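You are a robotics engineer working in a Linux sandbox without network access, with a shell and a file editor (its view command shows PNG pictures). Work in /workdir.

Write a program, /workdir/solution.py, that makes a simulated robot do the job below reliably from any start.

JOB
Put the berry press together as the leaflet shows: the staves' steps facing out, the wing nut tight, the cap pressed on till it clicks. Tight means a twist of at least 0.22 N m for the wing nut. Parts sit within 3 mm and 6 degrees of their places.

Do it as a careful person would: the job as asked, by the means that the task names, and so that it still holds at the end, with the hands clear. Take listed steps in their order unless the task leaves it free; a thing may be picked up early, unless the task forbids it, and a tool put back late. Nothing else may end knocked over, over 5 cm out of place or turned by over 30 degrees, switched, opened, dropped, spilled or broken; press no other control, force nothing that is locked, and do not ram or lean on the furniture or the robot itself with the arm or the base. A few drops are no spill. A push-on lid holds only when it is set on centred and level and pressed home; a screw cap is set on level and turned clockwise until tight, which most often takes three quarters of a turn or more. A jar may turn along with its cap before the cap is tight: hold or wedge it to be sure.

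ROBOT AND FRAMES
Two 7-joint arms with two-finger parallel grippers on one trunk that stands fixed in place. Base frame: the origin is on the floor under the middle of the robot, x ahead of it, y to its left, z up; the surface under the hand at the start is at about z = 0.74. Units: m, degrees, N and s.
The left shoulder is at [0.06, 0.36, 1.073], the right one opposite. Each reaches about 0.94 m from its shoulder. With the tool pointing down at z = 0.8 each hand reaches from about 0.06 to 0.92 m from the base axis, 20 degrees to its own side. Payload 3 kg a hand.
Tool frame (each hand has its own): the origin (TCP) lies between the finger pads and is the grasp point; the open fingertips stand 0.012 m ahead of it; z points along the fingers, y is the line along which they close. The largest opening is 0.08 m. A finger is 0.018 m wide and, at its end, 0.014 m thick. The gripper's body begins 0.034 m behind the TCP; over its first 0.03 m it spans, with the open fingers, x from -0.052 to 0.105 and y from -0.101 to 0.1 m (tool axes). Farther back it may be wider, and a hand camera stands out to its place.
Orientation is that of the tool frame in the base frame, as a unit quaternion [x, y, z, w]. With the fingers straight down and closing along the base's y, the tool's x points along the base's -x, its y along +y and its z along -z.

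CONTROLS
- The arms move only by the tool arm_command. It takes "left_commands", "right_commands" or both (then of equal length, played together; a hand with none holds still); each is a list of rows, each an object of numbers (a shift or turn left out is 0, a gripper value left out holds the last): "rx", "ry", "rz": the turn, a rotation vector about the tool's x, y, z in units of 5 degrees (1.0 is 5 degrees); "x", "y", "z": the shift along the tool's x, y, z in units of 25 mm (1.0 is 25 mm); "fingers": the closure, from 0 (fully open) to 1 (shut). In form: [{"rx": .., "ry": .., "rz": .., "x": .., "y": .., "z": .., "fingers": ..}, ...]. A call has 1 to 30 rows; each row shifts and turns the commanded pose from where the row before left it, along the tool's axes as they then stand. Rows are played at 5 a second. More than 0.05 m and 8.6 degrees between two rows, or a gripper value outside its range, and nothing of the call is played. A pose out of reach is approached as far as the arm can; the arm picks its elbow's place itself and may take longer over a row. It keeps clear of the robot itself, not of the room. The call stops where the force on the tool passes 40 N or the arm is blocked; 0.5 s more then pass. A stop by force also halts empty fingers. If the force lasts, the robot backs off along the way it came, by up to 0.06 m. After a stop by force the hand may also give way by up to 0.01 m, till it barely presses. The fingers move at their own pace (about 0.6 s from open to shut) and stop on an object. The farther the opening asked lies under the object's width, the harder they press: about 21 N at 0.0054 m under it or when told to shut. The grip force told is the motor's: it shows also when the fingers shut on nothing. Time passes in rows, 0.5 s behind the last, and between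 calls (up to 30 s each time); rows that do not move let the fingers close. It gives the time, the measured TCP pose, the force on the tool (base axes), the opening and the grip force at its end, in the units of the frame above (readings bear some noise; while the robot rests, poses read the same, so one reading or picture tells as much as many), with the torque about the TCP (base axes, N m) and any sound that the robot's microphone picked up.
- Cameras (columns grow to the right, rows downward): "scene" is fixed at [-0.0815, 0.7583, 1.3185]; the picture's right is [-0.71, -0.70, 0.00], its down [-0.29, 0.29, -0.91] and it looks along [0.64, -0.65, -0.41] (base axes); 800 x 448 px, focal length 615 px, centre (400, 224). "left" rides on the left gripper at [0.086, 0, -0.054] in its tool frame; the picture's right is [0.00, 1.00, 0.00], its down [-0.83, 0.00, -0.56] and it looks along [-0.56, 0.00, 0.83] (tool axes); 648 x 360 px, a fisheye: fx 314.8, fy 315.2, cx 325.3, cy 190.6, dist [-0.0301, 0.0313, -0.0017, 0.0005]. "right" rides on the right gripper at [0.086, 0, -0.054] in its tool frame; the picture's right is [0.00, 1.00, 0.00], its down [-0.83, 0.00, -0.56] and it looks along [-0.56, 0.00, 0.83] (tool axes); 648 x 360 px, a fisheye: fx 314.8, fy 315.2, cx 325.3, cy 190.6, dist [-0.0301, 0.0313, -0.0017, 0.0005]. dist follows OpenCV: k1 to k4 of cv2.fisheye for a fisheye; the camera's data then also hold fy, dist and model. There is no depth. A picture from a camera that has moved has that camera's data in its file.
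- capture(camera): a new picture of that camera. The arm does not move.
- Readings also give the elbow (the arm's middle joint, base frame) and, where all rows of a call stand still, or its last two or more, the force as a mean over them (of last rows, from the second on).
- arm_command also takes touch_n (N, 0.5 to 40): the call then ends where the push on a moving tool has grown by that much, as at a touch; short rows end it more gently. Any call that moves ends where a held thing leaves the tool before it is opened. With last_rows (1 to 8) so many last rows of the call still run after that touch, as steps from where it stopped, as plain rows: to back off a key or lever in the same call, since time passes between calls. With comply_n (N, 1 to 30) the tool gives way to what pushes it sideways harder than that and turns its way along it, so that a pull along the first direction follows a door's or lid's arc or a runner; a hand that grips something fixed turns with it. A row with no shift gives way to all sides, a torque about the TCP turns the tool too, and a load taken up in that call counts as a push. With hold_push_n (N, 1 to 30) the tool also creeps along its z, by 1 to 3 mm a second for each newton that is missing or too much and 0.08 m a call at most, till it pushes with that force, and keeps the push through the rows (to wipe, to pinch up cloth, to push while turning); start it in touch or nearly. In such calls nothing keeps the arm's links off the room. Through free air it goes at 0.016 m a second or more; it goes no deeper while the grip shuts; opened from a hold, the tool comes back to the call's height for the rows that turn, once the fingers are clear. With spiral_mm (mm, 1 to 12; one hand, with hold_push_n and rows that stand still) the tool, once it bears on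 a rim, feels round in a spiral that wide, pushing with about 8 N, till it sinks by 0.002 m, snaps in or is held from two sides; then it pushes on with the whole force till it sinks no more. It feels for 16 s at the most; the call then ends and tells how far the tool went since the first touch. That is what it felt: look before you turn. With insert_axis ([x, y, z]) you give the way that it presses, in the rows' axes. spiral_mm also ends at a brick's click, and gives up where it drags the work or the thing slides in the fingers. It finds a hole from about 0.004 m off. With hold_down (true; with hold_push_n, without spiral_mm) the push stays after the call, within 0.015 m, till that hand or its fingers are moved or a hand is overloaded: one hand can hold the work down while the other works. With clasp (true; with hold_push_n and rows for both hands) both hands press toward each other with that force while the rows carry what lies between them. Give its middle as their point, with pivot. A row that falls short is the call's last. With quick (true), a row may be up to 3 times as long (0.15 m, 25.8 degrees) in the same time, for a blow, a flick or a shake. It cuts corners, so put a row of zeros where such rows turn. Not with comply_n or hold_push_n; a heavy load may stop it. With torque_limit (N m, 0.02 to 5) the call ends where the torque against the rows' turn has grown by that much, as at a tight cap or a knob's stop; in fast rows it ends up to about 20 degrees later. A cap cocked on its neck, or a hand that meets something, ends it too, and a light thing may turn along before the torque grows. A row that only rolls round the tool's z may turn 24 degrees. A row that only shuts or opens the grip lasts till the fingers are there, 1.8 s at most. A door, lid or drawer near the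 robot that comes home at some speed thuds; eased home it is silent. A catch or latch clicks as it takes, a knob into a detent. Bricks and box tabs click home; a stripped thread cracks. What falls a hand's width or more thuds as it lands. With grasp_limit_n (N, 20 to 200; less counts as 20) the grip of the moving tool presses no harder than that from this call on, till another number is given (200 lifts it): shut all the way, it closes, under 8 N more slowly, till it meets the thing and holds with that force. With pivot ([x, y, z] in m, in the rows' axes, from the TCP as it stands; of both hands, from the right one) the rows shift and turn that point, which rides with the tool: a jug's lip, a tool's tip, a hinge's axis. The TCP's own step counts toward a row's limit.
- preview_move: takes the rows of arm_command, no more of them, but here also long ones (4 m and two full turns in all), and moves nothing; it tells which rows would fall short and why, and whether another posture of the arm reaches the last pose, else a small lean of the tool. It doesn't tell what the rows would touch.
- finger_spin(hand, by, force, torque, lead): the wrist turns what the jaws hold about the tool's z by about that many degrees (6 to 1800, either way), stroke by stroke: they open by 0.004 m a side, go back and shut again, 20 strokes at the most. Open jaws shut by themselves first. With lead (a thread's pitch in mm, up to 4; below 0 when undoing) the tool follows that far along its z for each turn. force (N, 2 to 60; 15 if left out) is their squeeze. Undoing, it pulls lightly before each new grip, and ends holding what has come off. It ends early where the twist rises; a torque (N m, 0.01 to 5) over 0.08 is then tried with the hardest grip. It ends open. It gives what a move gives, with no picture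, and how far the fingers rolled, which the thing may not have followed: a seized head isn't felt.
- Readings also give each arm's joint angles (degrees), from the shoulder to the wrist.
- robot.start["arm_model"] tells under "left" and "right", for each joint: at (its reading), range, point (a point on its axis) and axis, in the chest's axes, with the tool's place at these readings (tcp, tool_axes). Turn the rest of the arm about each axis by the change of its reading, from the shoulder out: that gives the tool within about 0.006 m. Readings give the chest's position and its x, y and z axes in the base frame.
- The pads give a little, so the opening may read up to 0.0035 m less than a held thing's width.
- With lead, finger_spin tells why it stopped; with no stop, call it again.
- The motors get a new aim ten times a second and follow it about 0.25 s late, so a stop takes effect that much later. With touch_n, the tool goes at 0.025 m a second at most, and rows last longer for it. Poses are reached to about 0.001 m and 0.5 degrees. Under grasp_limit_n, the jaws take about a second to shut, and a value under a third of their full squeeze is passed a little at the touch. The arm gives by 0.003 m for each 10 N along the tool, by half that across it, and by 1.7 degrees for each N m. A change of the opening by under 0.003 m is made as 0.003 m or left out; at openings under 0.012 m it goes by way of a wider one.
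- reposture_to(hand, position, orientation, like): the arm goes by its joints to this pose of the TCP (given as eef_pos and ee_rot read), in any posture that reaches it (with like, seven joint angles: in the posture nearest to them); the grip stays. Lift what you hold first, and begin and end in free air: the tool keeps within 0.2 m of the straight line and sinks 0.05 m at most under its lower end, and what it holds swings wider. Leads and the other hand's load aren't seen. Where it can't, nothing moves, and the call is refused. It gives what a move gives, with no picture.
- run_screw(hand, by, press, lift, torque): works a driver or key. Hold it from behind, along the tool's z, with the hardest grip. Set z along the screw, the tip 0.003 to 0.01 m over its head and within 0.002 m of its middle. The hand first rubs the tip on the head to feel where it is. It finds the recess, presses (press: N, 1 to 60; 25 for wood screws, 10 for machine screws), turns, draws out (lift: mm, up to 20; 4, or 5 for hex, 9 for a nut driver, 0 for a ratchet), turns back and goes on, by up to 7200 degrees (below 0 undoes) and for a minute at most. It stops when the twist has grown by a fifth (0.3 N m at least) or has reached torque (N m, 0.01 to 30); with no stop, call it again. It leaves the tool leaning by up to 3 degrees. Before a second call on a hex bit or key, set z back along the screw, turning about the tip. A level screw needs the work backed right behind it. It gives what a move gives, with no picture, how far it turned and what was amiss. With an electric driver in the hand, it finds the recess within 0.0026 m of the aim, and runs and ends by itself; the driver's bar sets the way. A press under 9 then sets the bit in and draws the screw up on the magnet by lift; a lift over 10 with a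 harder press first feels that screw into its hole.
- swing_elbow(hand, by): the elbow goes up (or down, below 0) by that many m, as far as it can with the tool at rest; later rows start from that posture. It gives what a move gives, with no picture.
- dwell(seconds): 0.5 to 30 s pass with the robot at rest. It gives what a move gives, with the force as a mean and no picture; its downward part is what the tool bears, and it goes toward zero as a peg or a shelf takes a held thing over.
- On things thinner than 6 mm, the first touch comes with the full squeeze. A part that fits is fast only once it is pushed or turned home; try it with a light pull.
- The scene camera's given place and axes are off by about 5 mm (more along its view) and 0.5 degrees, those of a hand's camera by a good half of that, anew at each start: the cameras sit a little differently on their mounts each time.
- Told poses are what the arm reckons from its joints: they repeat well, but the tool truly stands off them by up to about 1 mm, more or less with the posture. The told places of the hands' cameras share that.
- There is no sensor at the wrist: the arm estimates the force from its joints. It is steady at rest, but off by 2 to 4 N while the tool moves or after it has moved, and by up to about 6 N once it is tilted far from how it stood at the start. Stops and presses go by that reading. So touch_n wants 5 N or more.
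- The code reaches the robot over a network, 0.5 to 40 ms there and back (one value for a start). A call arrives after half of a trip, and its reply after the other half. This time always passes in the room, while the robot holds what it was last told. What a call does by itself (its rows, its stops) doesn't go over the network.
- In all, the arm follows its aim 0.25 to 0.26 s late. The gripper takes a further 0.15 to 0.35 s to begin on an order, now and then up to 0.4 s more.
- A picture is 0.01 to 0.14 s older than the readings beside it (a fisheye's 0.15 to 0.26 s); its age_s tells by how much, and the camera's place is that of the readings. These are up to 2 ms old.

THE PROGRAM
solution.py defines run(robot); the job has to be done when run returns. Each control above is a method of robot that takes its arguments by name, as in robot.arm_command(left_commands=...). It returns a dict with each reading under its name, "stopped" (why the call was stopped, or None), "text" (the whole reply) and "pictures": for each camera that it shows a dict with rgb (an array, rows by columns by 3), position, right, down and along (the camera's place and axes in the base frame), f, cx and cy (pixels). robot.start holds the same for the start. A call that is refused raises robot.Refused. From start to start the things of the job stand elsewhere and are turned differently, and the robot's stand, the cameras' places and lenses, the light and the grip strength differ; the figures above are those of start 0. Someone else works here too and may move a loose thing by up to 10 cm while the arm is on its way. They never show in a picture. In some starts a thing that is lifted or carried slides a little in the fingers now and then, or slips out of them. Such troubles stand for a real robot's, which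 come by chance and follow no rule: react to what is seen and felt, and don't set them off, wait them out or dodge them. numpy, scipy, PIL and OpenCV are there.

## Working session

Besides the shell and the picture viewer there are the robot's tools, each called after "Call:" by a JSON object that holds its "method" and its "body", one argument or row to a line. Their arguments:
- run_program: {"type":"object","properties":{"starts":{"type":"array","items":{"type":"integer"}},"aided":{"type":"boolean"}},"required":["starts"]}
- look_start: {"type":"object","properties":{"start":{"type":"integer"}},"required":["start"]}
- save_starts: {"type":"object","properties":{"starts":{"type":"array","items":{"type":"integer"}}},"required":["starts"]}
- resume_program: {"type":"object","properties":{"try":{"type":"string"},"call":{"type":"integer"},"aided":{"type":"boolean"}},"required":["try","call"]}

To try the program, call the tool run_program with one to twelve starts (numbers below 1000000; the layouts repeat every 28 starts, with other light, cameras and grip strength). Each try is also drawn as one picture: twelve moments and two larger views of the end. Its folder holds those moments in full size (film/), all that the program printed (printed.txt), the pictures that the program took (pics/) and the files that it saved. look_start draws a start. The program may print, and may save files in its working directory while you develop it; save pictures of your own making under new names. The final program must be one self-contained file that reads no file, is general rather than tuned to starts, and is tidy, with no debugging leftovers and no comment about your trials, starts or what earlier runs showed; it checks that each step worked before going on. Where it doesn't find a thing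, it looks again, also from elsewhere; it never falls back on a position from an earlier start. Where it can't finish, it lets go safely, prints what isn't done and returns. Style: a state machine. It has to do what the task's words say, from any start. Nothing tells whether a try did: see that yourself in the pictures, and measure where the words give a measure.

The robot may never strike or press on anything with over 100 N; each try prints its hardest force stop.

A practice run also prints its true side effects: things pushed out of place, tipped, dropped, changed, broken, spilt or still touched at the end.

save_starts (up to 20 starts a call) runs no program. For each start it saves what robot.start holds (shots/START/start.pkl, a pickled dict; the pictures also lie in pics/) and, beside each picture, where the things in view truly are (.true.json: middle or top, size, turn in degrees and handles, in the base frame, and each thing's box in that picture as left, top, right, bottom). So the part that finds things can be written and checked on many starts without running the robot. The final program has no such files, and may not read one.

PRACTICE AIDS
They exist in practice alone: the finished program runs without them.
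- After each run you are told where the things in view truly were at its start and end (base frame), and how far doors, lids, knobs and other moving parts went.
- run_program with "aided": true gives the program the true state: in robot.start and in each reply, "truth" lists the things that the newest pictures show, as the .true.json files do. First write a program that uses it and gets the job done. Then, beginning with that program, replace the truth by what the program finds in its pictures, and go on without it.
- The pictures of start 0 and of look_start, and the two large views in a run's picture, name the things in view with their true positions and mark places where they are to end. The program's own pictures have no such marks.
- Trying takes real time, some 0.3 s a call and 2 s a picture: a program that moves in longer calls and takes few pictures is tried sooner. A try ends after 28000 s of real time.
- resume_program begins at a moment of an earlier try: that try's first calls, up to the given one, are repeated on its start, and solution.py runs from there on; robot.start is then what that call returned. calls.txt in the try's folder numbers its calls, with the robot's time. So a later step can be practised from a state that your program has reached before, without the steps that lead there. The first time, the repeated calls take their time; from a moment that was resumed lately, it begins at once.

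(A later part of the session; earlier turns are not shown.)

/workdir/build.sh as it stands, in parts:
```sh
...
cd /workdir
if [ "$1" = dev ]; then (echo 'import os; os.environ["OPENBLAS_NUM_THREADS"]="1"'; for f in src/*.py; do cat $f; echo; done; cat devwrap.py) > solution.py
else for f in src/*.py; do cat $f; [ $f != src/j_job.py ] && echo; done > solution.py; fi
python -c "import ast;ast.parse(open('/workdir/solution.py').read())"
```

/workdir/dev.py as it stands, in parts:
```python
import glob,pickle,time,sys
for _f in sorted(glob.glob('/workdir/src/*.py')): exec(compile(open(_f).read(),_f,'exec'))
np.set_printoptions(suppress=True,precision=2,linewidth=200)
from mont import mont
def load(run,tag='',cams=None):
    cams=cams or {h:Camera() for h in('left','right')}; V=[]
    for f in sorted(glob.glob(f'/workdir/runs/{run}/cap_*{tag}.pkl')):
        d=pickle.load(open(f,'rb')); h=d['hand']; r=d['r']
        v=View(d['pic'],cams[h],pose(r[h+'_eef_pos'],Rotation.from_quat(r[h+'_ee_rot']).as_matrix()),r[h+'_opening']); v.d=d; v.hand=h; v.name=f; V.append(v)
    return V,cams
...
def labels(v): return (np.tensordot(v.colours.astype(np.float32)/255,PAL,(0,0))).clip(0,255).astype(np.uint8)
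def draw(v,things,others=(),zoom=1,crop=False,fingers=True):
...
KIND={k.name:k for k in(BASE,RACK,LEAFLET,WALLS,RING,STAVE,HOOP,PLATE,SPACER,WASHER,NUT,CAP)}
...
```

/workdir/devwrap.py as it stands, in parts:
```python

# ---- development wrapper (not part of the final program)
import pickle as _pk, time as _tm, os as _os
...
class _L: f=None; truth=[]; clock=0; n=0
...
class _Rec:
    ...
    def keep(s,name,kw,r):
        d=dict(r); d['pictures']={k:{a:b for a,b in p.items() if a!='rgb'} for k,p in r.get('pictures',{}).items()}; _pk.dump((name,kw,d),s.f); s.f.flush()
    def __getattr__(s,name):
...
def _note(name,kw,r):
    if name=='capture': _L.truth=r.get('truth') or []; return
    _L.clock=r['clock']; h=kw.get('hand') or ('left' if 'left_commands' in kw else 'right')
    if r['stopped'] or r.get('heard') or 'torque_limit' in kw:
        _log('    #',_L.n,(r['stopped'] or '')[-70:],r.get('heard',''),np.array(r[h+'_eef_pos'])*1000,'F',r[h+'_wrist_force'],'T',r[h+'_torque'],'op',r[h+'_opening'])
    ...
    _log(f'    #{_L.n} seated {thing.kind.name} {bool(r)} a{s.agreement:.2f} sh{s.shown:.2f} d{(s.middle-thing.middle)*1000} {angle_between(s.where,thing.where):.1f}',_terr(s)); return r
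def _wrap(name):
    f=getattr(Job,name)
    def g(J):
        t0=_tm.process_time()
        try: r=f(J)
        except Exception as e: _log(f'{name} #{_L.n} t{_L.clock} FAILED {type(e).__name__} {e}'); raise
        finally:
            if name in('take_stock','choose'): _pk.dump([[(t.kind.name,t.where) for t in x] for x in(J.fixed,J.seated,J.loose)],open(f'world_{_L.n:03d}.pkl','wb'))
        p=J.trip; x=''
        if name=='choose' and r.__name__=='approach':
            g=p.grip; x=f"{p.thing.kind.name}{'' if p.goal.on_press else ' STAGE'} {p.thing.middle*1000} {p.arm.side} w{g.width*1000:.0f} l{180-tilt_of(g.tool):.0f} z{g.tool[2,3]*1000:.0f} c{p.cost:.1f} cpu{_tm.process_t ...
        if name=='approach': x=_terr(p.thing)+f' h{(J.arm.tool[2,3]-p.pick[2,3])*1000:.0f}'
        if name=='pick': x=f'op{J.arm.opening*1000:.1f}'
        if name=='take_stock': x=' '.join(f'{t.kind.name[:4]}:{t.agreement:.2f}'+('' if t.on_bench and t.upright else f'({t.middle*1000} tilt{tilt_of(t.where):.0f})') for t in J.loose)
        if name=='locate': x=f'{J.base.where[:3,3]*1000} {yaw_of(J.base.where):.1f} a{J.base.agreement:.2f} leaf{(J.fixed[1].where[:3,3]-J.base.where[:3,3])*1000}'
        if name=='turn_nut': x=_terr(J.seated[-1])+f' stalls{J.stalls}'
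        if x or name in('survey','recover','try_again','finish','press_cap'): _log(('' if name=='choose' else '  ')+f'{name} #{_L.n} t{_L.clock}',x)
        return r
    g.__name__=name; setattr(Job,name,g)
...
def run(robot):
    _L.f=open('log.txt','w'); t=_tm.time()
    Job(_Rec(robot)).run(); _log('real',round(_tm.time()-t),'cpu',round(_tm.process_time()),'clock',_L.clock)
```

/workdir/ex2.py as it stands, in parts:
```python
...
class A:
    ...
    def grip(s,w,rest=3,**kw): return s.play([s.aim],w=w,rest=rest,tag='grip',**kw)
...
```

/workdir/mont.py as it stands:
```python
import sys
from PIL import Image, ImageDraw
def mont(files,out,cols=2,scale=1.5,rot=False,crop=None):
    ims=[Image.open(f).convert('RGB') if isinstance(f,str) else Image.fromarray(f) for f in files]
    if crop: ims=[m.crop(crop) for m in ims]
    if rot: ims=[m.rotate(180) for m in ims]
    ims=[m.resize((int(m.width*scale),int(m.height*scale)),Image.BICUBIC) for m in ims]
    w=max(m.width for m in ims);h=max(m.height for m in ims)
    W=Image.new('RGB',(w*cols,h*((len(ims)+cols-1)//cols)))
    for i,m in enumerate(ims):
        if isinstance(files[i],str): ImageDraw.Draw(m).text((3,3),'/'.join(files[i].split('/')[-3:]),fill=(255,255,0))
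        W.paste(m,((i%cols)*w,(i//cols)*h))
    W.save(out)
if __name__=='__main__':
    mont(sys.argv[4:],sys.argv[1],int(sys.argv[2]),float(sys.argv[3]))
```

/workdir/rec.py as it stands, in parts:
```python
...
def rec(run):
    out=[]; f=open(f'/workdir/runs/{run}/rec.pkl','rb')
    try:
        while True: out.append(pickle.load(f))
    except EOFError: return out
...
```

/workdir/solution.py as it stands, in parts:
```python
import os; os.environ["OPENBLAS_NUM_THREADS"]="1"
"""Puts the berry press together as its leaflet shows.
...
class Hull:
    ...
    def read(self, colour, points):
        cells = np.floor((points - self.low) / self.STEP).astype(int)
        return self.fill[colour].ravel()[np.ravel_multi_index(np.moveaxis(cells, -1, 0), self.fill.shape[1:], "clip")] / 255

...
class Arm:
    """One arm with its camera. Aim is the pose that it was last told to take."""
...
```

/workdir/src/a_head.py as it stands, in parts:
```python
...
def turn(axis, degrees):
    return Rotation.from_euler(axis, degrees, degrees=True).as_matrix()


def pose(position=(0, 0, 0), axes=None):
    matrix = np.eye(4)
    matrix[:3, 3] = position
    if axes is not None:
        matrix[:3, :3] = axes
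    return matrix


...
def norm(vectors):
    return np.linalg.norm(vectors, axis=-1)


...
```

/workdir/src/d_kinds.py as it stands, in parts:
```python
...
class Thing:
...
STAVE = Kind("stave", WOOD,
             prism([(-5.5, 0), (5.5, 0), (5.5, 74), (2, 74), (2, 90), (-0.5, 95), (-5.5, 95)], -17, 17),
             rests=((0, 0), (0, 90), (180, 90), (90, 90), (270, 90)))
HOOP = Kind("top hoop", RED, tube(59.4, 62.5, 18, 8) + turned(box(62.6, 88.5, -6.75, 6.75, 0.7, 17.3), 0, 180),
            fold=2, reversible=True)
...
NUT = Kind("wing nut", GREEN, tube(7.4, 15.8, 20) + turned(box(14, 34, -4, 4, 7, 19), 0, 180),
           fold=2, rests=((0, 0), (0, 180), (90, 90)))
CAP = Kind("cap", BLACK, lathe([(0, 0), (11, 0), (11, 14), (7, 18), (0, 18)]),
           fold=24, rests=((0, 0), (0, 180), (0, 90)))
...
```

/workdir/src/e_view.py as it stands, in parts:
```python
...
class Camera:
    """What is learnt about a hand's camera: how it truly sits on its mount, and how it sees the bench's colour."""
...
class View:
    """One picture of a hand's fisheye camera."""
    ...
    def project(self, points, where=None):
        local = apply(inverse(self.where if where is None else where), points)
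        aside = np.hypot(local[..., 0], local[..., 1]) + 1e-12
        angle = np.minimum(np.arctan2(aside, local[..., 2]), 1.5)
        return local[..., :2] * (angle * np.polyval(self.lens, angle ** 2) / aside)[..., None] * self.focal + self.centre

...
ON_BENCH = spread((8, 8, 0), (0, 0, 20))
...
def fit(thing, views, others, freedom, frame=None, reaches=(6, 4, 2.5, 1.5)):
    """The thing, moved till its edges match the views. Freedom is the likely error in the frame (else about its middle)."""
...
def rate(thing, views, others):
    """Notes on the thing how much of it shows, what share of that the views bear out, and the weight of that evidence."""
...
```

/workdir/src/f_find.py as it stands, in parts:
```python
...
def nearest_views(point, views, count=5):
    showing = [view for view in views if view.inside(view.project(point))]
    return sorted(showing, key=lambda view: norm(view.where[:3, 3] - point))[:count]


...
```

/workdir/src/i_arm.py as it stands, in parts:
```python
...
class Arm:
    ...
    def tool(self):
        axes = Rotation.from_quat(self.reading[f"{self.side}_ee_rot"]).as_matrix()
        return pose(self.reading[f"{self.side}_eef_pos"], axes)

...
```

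```bash
cd /workdir; grep -v -E "^  (pick|survey|recover)|not seen: cap|seated .* True" runs/023_start32/log.txt | awk '/in_hand/{split($0,a,"slid\\["); split(a[2],b,"\\]"); n=split(b[1],v," "); if (v[1]^2+v[3]^2<9) next} 1' | cut -c1-190 | head -70
```

```text
  locate #40 t65.1 [680.5   0.3 740. ] -0.0 a0.68 leaf[203.   -0.3   0. ]
  take_stock #79 t164.2 rack:0.61 sock:0.63 pres:0.79 top :0.69 stav:0.63 stav:0.66 stav:0.67 stav:0.78 stav:0.79 stav:0.73 stav:0.73 stav:0.81 spac:0.68 spac:0.69 wing:0.76 wash:0.78 cap:0.
choose #79 t164.2 socket ring [ 588.2 -239.6  752. ] right w18 l40 z21 c8.3 cpu1.6
  approach #82 t183.5 e[-0.4 -0.3  0. ] dy-0 tilt0/0 true[ 589. -239.  752.] h112
carry #84 t190.6 FAILED Mishap there is no clear way
  take_stock #203 t456.0 rack:0.61 sock:0.60 pres:0.80 top :0.70 stav:0.64 stav:0.78 stav:0.73 stav:0.64 stav:0.68 stav:0.77 stav:0.78 stav:0.56 spac:0.72 spac:0.71 wing:0.74 wash:0.77 cap:0
choose #203 t456.0 socket ring [ 631.4 -274.   752. ] right w18 l40 z21 c8.3 cpu1.3
  approach #207 t481.3 e[-0.5  0.2  0. ] dy-0 tilt0/0 true[ 632. -274.  752.] h111
choose #217 t507.4 stave [833.2 -17.6 787.5] left w34 l24 z92 c3.2 cpu0.8
  approach #223 t525.7 e[1.6 0.  0.5] dy-1 tilt0/0 true[832. -18. 787.] h70
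    #227 in_hand a0.70 slid[ 3.4  0.1 -3.3] [ 0.1 -1.4 -0.7] e[0.6 1.5 1.9] dy-0 tilt1/1 true[680.  58. 910.]
choose #233 t545.4 stave [915.9 360.9 787.5] left w34 l24 z92 c4.3 cpu0.7
approach #240 t562.3 FAILED Mishap the stave isn't seen where it was
  take_stock #315 t709.2 rack:0.62 pres:0.80 top :0.70 stav:0.61 stav:0.66 stav:0.67 stav:0.77 stav:0.70 stav:0.79 stav:0.82 spac:0.70 spac:0.69 wing:0.73 wash:0.79 cap:0.75
choose #315 t709.2 stave [908.1 354.5 787.5] left w34 l24 z98 c5.0 cpu0.9
  approach #318 t728.0 e[-0.8  0.   0.5] dy-8 tilt0/0 true[907. 353. 787.] h34
  try_again #326 t744.4 
    #329 in_hand a0.73 slid[ 0.9 -0.3  3.6] [0.1 0.2 0.4] e[ 0.7 -0.2 -2.2] dy-8 tilt0/0 true[719. -38. 854.]
    # 330 ommanded pose now lies on the row's line, as far along as the tool got  [717.  -35.9 896.3] F [0.6, -1.9, 0.5] T [0.12, 0.03, 0.23] op 0.0337
  try_again #331 t749.9 
    #334 in_hand a0.89 slid[-1.3 -0.2 -2.9] [-0.2 -0.2 -0.4] e[0.7 0.4 1.6] dy-8 tilt0/0 true[719. -37. 857.]
    # 335 ommanded pose now lies on the row's line, as far along as the tool got  [716.9 -37.8 896.1] F [0.1, -1.4, 1.2] T [0.25, 0.2, 0.27] op 0.0337
  try_again #336 t755.5 
    # 340 ommanded pose now lies on the row's line, as far along as the tool got  [718.9 -36.3 895.3] F [1.0, -1.0, 2.2] T [0.1, 0.26, 0.14] op 0.0337
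  try_again #341 t760.9 
    #344 in_hand a0.81 slid[0.4 0.2 5.3] [-0.2 -1.4 -0.1] e[ 2.9 -1.  -3.2] dy-6 tilt1/2 true[720. -38. 854.]
    # 346  thud [714.3 -33.8 895.2] F [0.5, -1.8, 0.2] T [0.28, 0.16, 0.28] op 0.0516
    #348 seated stave False a0.00 sh0.16 d[ 0.7 -0.1 16.7] 0.3 e[ 41.5 -95.1  16.2] dy-136 tilt0/0 true[679.  56. 827.]
check #348 t767.6 FAILED Mishap the stave isn't seen in its place
    #387 seated stave False a0.04 sh1.00 d[ 0.3 -0.5  9.8] 2.5 e[ 41.  -95.4   9.3] dy-138 tilt1/0 true[679.  56. 827.]
  take_stock #457 t1003.0 rack:0.61 pres:0.78 top :0.76 stav:0.85([ 789.  -127.1  757. ] tilt90) stav:0.80 stav:0.59 stav:0.65 stav:0.70 stav:0.67 spac:0.75 spac:0.70 wing:0.76 wash:0.73 cap
choose #457 t1003.0 stave STAGE [ 789.  -127.1  757. ] right w11 l90 z62 c12.8 cpu0.6
  approach #460 t1036.6 e[ 0.1 -0.2  0. ] dy0 tilt90/90 true[ 788. -127.  757.] h112
  take_stock #580 t1296.1 rack:0.61 pres:0.79 top :0.75 stav:0.80 stav:0.74([ 605.  -249.3  757. ] tilt90) stav:0.66 stav:0.65 stav:0.70 stav:0.72 stav:0.76 spac:0.73 spac:0.68 wing:0.71 was
choose #580 t1296.1 stave [ 605.  -249.3  757. ] right w11 l60 z62 c9.7 cpu0.3
  approach #584 t1317.3 e[0.3 0.5 0. ] dy-0 tilt90/90 true[ 605. -249.  757.] h121
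    #595 seated stave False a0.65 sh0.76 d[-0.2 -0.7 16.7] 1.7 e[ 0.1  0.3 16.2] dy-2 tilt2/0 true[641. -40. 827.]
check #595 t1343.0 FAILED Mishap the stave isn't seen in its place
  take_stock #673 t1500.6 rack:0.62 pres:0.79 top :0.69 stav:0.62 stav:0.69 stav:0.77 stav:0.70 stav:0.81 stav:0.74 spac:0.67 spac:0.69 wing:0.76 wash:0.75 cap:0.74
choose #673 t1500.6 stave [685.5 116.3 787.5] left w8 l0 z98 c4.8 cpu1.4
  approach #677 t1523.7 e[0.8 0.3 0.5] dy-0 tilt0/0 true[685. 115. 787.] h34
insert #683 t1536.3 FAILED Mishap the stave has slid too far in the fingers
  take_stock #803 t1798.2 rack:0.60 pres:0.80 top :0.76 stav:0.80 stav:0.75 stav:0.73 stav:0.61 stav:0.77 stav:0.81 spac:0.72 spac:0.71 wing:0.76 wash:0.76 cap:0.85
choose #803 t1798.2 stave [415.  268.8 787.5] left w34 l0 z92 c3.2 cpu2.9
  approach #807 t1821.9 e[1.1 1.1 0.5] dy-0 tilt0/0 true[414. 268. 787.] h40
    #812 in_hand a0.74 slid[ 2.7 -0.2 -3. ] [ 1.1 -1.5  0.6] e[1.8 0.  3. ] dy-0 tilt2/1 true[736.   1. 909.]
choose #818 t1848.1 stave [792.6  58.9 787.5] left w34 l0 z98 c3.7 cpu0.9
  approach #820 t1851.3 e[-1.3 -0.2  0.5] dy0 tilt0/0 true[792.  58. 787.] h32
    #824 in_hand a0.86 slid[ 2.7  0.3 -2.1] [ 1.  -0.2 -0. ] e[0.9 0.6 1.8] dy-0 tilt1/1 true[679. -53. 942.]
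choose #830 t1872.7 stave [746.5 104.3 787.5] left w34 l0 z98 c3.4 cpu1.6
  approach #833 t1882.7 e[0.9 1.5 0.5] dy-0 tilt0/0 true[746. 103. 787.] h32
    #837 in_hand a0.67 slid[ 5.1  0.2 -3.5] [-0.2 -1.4 -0.4] e[-1.1  2.6  3.9] dy0 tilt1/1 true[640.  40. 941.]
choose #843 t1904.2 stave [481.2 501.  787.5] left w34 l0 z98 c3.4 cpu1.6
  approach #845 t1910.3 e[ 0.5  2.4 -0.5] dy0 tilt0/0 true[481. 499. 788.] h31
choose #856 t1933.6 stave [836.2 249.3 787.5] left w34 l0 z98 c3.6 cpu1.0
  approach #858 t1939.0 e[0.6 1.2 0.5] dy0 tilt0/0 true[834. 247. 787.] h31
    #863 in_hand a0.66 slid[ 3.8 -0.6 -3.5] [ 0.4 -1.7  0. ] e[1.5 2.2 4.1] dy0 tilt1/1 true[719.  40. 941.]
choose #869 t1960.5 stave [414.3 127.8 787.5] left w34 l0 z98 c3.5 cpu2.0
  approach #871 t1965.8 e[ 0.1 -0.7  0.5] dy2 tilt0/0 true[415. 127. 787.] h30
    #875 in_hand a0.63 slid[ 3.   1.3 -2. ] [-0.5 -0.8  0.1] e[-0.7  1.4  2.8] dy0 tilt1/1 true[623.   1. 941.]
choose #881 t1985.8 top hoop [ 906.7 -383.7  749. ] right w14 l0 z14 c1.6 cpu0.5
  approach #886 t1996.7 e[0.4 0.1 0. ] dy-1 tilt0/0 true[ 905. -383.  749.] h121
    #890 in_hand a0.62 slid[ 2.2  0.7 -4.5] [0.5 2.6 0.3] e[ 0.5 -3.   0.4] dy-1 tilt3/1 true[679.   1. 953.]
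choose #896 t2022.9 pressing plate [587.2 225.1 766. ] left w32 l0 z54 c2.1 cpu4.7
  approach #901 t2037.6 e[1.1 0.9 0. ] dy0 tilt0/0 true[586. 224. 766.] h81
choose #912 t2064.2 spacer [829.1 168.3 752. ] left w48 l0 z25 c3.1 cpu4.1
  approach #915 t2074.7 e[0.9 1.4 0. ] dy0 tilt0/0 true[828. 167. 752.] h104
choose #925 t2099.6 spacer [619.2 387.9 752. ] left w48 l0 z25 c0.9 cpu4.6
  approach #927 t2107.8 e[0.9 1.1 0. ] dy0 tilt0/0 true[618. 387. 752.] h103
choose #937 t2129.8 washer [559.1 -85.2 744. ] right w38 l0 z14 c1.3 cpu3.7
```

```bash
cd /workdir; python - <<'E'
s=open('devwrap.py').read()
s=s.replace("def _wrap(name):",'''_look=Arm.look
def look(a):
    v=_look(a); J=_L.job; p=J.trip; S=lambda x:[(t.kind.name,t.where) for t in x]
    _pk.dump(dict(n=_L.n,side=a.side,state=_L.state,mount=a.camera.mount,bench=a.camera.bench,tool=a.tool,opening=a.opening,fixed=S(J.fixed),seated=S(J.seated),loose=S(J.loose),truth=_L.truth,pic=_L.pic,
        trip=p and dict(kind=p.thing.kind.name,where=p.thing.where,hold=p.grip.tool,target=p.target,pick=p.pick,on_press=p.goal.on_press,width=p.grip.width)),_L.cases); _L.cases.flush(); return v
Arm.look=look
def _wrap(name):''')
s=s.replace("        t0=_tm.process_time()\n","        t0=_tm.process_time(); _L.job=J; _L.state=name\n")
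s=s.replace("_L.truth=r.get('truth') or []; return","_L.truth=r.get('truth') or []; _L.pic={a:b for a,b in r['pictures'][kw['camera']].items() if a!='rgb'}; return")
s=s.replace("_L.f=open('log.txt','w');","_L.f=open('log.txt','w'); _L.cases=open('cases.pkl','wb');")
open('devwrap.py','w').write(s)
E
cat > replay.py <<'E'
import os,sys; os.environ['OPENBLAS_NUM_THREADS']='1'
from rec import rec
from PIL import Image
run_=sys.argv[1]; R=rec(run_); d=f'/workdir/runs/{run_}'
src=open(d+'/solution.py').read(); exec(src[:src.index('# ---- development wrapper')]+open('/workdir/devwrap.py').read())
class Fake:
    class Refused(Exception): pass
    start=R[0][2]; n=0
    def __getattr__(s,name):
        def call(**kw):
            s.n+=1; nm,k,r=R[s.n]; assert nm==name,(s.n,nm,name)
            if 'refused' in r: raise s.Refused(r['refused'])
            r=dict(r); r['pictures']={c:dict(p,rgb=np.array(Image.open(f'{d}/pics/{s.n:03d}_{c}.png').convert('RGB'))) for c,p in r['pictures'].items()}; return r
        return call
os.makedirs(d+'/re',exist_ok=True); os.chdir(d+'/re'); run(Fake()); os.system('cp cases.pkl ..')
E
ls runs/023_start30/pics | tail -4; (python replay.py 023_start30 > o1.txt 2>&1 &) ; timeout 500 python replay.py 023_start32 > o2.txt 2>&1; tail -2 o1.txt o2.txt; python rec.py 023_start32 975 1000 nut 2>/dev/null| cut -c1-230
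```

```text
913_left.json
913_left.png
917_left.json
917_left.png
975 r 2225.4 1 {} 0.0 [679.4   0.2 913.6] yaw-15 lean0.1 op 0.08 F [-1.0, -1.0, 1.0] Tz -0.05 [ 14  41  20  84 -15  57  53]  
976 capture [([0.68, 0.0, 0.911], -102.0, 0)]
977 r 2231.2 25 {}  [682.5  -0.8 910.5] yaw165 lean0.3 op 0.08 F [-1.0, -2.5, 0.7] Tz -0.06 [  -5   52   48   81  -40   65 -114]  
978 r 2232.8 1 {} 1.0 [682.5  -0.4 910.5] yaw165 lean0.2 op 0.0683 F [-2.2, 0.5, 1.2] Tz 0.0 [  -4   52   48   81  -40   65 -114]  
979 r 2238.1 24 {'torque_limit': 0.45}  [679.4   0.2 909.2] yaw-15 lean0.3 op 0.068 F [-12.8, -3.4, 5.6] Tz -0.23 [ 14  41  20  84 -15  57  53]  
980 r 2239.6 1 {} 0.0 [679.5   0.1 909.2] yaw-15 lean0.3 op 0.08 F [-3.5, -2.7, 0.9] Tz -0.23 [ 14  41  20  84 -15  57  53]  
981 capture [([0.68, 0.0, 0.91], 75.0, 0)]
982 r 2245.0 23 {}  [682.2  -1.9 912.6] yaw150 lean0.4 op 0.08 F [-1.6, -0.4, 0.7] Tz -0.11 [  -3   50   45   82  -38   64 -100]  
983 r 2246.7 1 {} 1.0 [682.3  -1.3 912.9] yaw150 lean0.4 op 0.0675 F [-2.0, -0.7, 1.5] Tz -0.18 [  -3   50   45   82  -38   64 -100]  
984 r 2251.5 22 {'torque_limit': 0.45}  [681.4   0.1 910.3] yaw2 lean0.3 op 0.0311 F [-0.2, -3.4, 0.2] Tz -0.27 [ 12  42  22  83 -18  58  37] stopped in row 20 (right hand): the held thing left the tool; the comm 
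985 r 2252.8 26 {}  [679.8   0.2 914.6] yaw2 lean0.9 op 0.0309 F [1.5, 2.0, -3.5] Tz -0.18 [ 12  42  22  83 -17  59  36] stopped in row 3 (right hand): the force on the tool passed its limit  
986 r 2254.0 26 {}  [679.6   0.1 924.2] yaw2 lean1.0 op 0.0308 F [-1.0, -1.0, 8.0] Tz -0.05 [ 12  41  23  82 -16  60  36] stopped in row 3 (right hand): the force on the tool passed its limit  
987 r 2255.3 26 {}  [679.6  -0.7 949.4] yaw5 lean1.6 op 0.0 F [-2.5, -2.2, 0.6] Tz 0.21 [ 12  40  23  81 -16  63  33] stopped in row 4 (right hand): the held thing left the tool; the comma 
988 r 2261.0 25 {}  [729.7  -8.5 990. ] yaw170 lean0.2 op 0.0 F [-1.9, -1.1, -0.8] Tz -0.22 [   1   53   46   63  -36   77 -127]  
989 r 2262.3 1 {} 0.0 [729.7  -8.5 989.9] yaw170 lean0.2 op 0.08 F [-1.9, -1.1, -0.8] Tz -0.21 [   1   53   46   63  -36   77 -127]  
990 capture [([0.68, 0.0, 0.91], -43.0, 0)]
991 r 2265.7 13 {}  [ 688.9  -48.9 1020.3] yaw100 lean0.4 op 0.08 F [-2.3, -2.5, -1.5] Tz -0.31 [ -4  36  41  83 -24  69 -60]  
992 capture [([0.68, 0.0, 0.91], -43.0, 0)]
993 r 2269.0 13 {}  [ 576.5  -59.7 1000.1] yaw30 lean15.1 op 0.08 F [-1.5, -2.8, -0.2] Tz 0.06 [ -6   8  36 125  -9  32   6]  
994 capture [([0.68, 0.0, 0.91], -43.0, 0)]
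995 r 2272.3 13 {}  [642.4  32.8 988.8] yaw-40 lean0.2 op 0.08 F [-1.8, -2.1, 1.3] Tz -0.36 [ 14  34  24  85 -15  64  82]  
996 capture [([0.68, 0.0, 0.91], -43.0, 0)]
997 r 2275.1 10 {}  [ 499.3 -159.9 1041.5] yaw-0 lean10.0 op 0.08 F [0.4, 0.2, -0.3] Tz -0.1 [ -6  -4  29 126   6  67  19]  
998 capture [([0.68, 0.0, 0.91], -43.0, 0)]
999 r 2277.6 9 {}  [ 680.6 -179.5 1039.7] yaw0 lean0.5 op 0.08 F [-0.7, -1.6, 0.9] Tz -0.37 [-5 20 24 98 -9 63 22]  
1000 capture [([0.68, 0.0, 0.91], -43.0, 0)]tail: option used in invalid context -- 2
```

```bash
cd /workdir; tail -n 2 o1.txt; tail -n 2 o2.txt; cat > cases.py <<'E'
import os; os.environ['OPENBLAS_NUM_THREADS']='1'
exec(open('/workdir/dev.py').read())
from PIL import Image
import types
def cases(run):
    out=[]; f=open(f'/workdir/runs/{run}/cases.pkl','rb')
    try:
        while True: out.append(types.SimpleNamespace(**pickle.load(f),run=run))
    except EOFError: pass
    files=sorted(glob.glob(f'/workdir/runs/{run}/pics/*_*.png'),key=lambda p:int(os.path.basename(p).split('_')[0])); files=[p for p in files if not os.path.basename(p).startswith('000')]
    for c,p in zip(out,files): c.file=p; assert c.side in p
    last={c.side:c.mount for c in out}
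    for c in out:
        if c.state=='locate': c.mount=last[c.side]
    return out
def view_of(c):
    cam=Camera(); cam.mount=c.mount; cam.bench=c.bench
    return View(dict(c.pic,rgb=np.array(Image.open(c.file).convert('RGB'))),cam,c.tool,c.opening)
def things_of(c): return [Thing(KIND[n],w) for n,w in c.fixed+c.seated+c.loose]
E
ls runs/023_start30/pics | sed -n 5,16p; python - <<'E'
s=open('/workdir/replay.py').read()
s=s.replace("class Fake:","import glob\nfiles=iter([p for p in sorted(glob.glob(d+'/pics/*.png'),key=lambda p:int(os.path.basename(p).split('_')[0])) if not os.path.basename(p).startswith('000')])\nclass Fake:").replace("f'{d}/pics/{s.n:03d}_{c}.png'","next(files)")
open('/workdir/replay.py','w').write(s)
E
(python replay.py 023_start30 > o1.txt 2>&1 &) ; timeout 560 python replay.py 023_start32 > o2.txt 2>&1; tail -n 2 o1.txt; tail -n 2 o2.txt
```

```text
    fp = builtins.open(filename, "rb")
FileNotFoundError: [Errno 2] No such file or directory: '/workdir/runs/023_start30/pics/003_left.png'
    fp = builtins.open(filename, "rb")
FileNotFoundError: [Errno 2] No such file or directory: '/workdir/runs/023_start32/pics/003_left.png'
000_scene.json
000_scene.png
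004_left.json
004_left.png
006_left.json
006_left.png
008_left.json
008_left.png
011_left.json
011_left.png
013_left.json
013_left.png
try_again: the cap won't go in
The press is together.
```

```bash
cd /workdir; sleep 20; tail -n 1 o1.txt | cut -c1-100; tail -n 1 o2.txt| cut -c1-100; cat > v3.py <<'E'
exec(open('cases.py').read())
def true_thing(c,kind,near):
    x=min([x for x in c.truth if x['name']==NAME[kind]],key=lambda x:norm(np.array(x['centre'])-near)); R=turn('z',x['yaw'])
    return Thing(kind,pose(np.array(x['centre'])-R@kind.shape.middle,R))
if __name__=='__main__':
  A={c.n:c for c in cases('023_start30')}; B={c.n:c for c in cases('023_start32')}; ims=[]
  for c,k in((A[326],NUT),(A[475],NUT),(A[169],HOOP),(A[242],NUT),(B[318],STAVE),(A[141],STAVE)):
    v=view_of(c); t=true_thing(c,k,c.tool[:3,3]); ims.append(draw(v,[t],things_of(c) if c.state!='turn_nut' and c.state!='approach' else []))
  mont(ims,'pics/a.png',2,1.3)
E
python v3.py
```

```text
The press is together.Traceback (most recent call last):
  File "/workdir/v3.py", line 6, in <module>
    A={c.n:c for c in cases('023_start30')}; B={c.n:c for c in cases('023_start32')}; ims=[]
                                                               ~~~~~^^^^^^^^^^^^^^^
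  File "<string>", line 6, in cases
FileNotFoundError: [Errno 2] No such file or directory: '/workdir/runs/023_start32/cases.pkl'
```

View /workdir/pics/a.png

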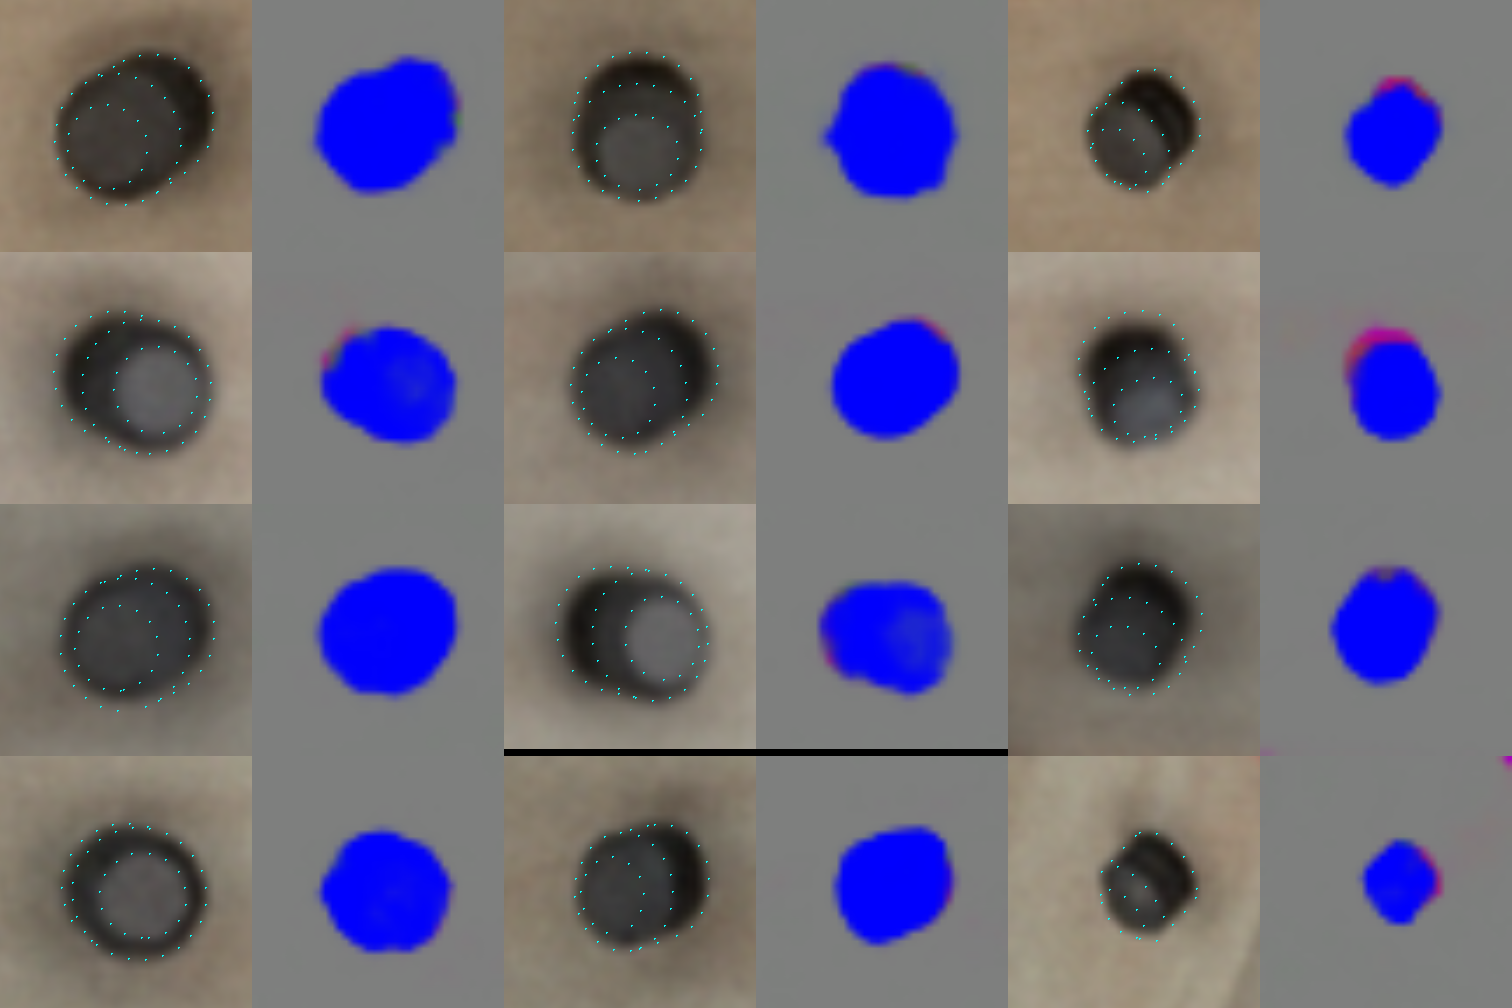

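```bash
cd /workdir; cat o2.txt | tail -n 3; tail -n 2 runs/023_start32/re/log.txt | cut -c1-150; tail -n 1 runs/023_start32/log.txt; cp runs/023_start32/re/cases.pkl runs/023_start32/; python v3.py
```

```text
  survey #1211 t2709.0 
    #1211 seated wing nut False a0.52 sh0.84 d[-0.6 -0.1 -3.2] 7.7 e[-0.2  0.2  0.4] dy-1 tilt2/0 true[680.   0. 907.]
real 2508 cpu 578 clock 2733.3
```

View /workdir/pics/a.png

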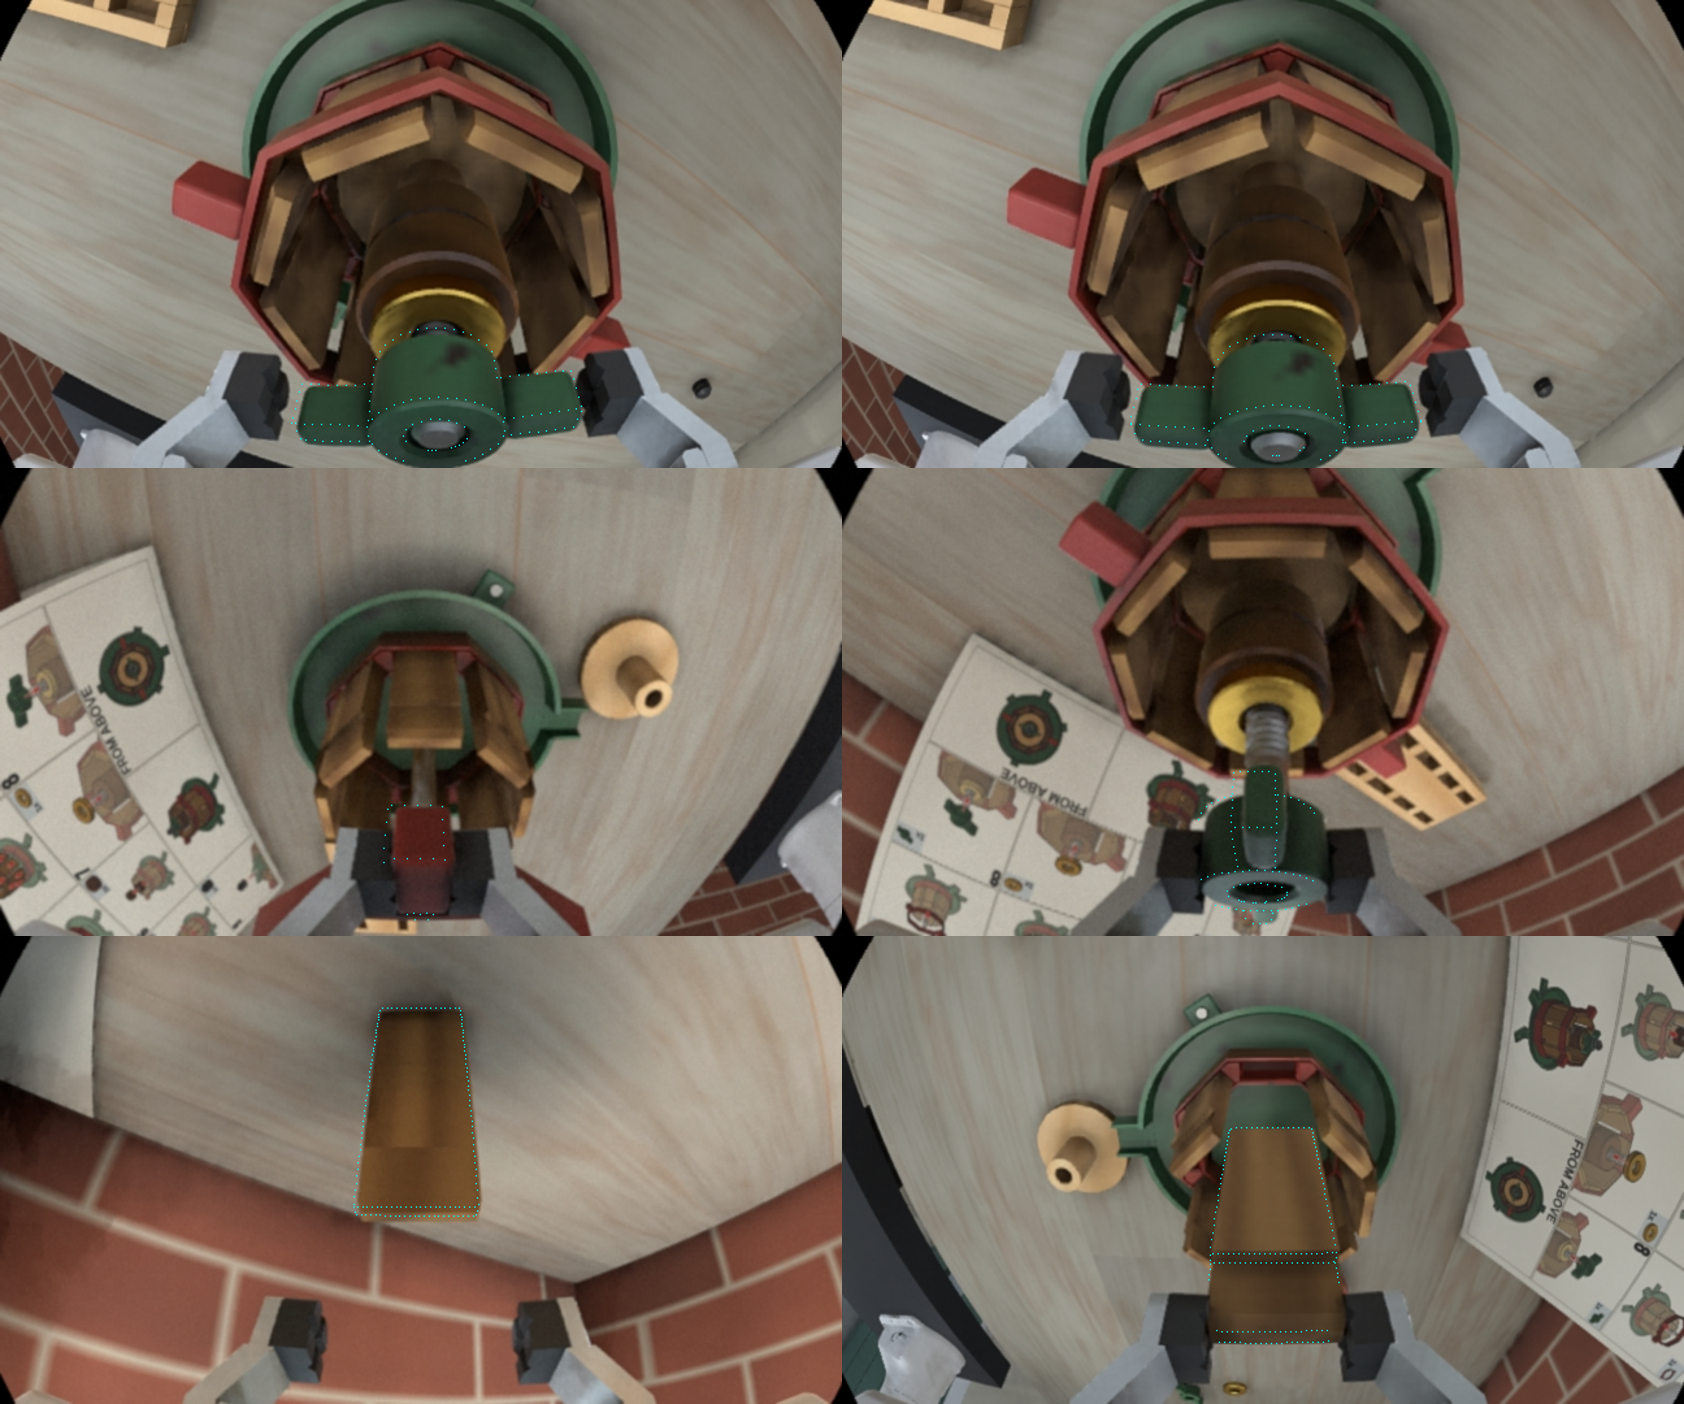

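```bash
cd /workdir; cat > v4.py <<'E'
exec(open('v3.py').read().split("if __name__")[0])
C=[c for c in cases('023_start32') if c.state=='locate']; V=[view_of(c) for c in C]; T=list({(x['name'],tuple(x['centre'])):x for c in C for x in c.truth}.values())
c=types.SimpleNamespace(truth=T); ims=[]
for k,p in((CAP,(.702,-.444,.75)),(STAVE,(.907,.353,.787))):
    t=true_thing(c,k,np.array(p)); N=nearest_views(t.middle,V); print(len(N),rate(t,N,[]).agreement,t.evidence)
    f=rate(fit(t,N,[],ON_BENCH),N,[]); print(f.agreement,(f.middle-t.middle)*1000)
    for v in N[:4]:
        x,y=v.project(t.middle).astype(int); r=20 if k is CAP else 70; pad=lambda im:cv2.resize(np.pad(im,((r,r),(r,r),(0,0)))[y:y+2*r,x:x+2*r],(200,200),interpolation=cv2.INTER_NEAREST)
        ims+=[pad(draw(v,[t])),pad(labels(v))]
mont(ims,'pics/a.png',8,1)
E
python v4.py
```

```text
5 0.6502850852940966 174.5767134418908
0.6722643094928196 [ 0.03 -0.42  0.  ]
5 0.4355805157075725 119.31085382266382
0.756854037142421 [1.97 1.88 0.  ]
```

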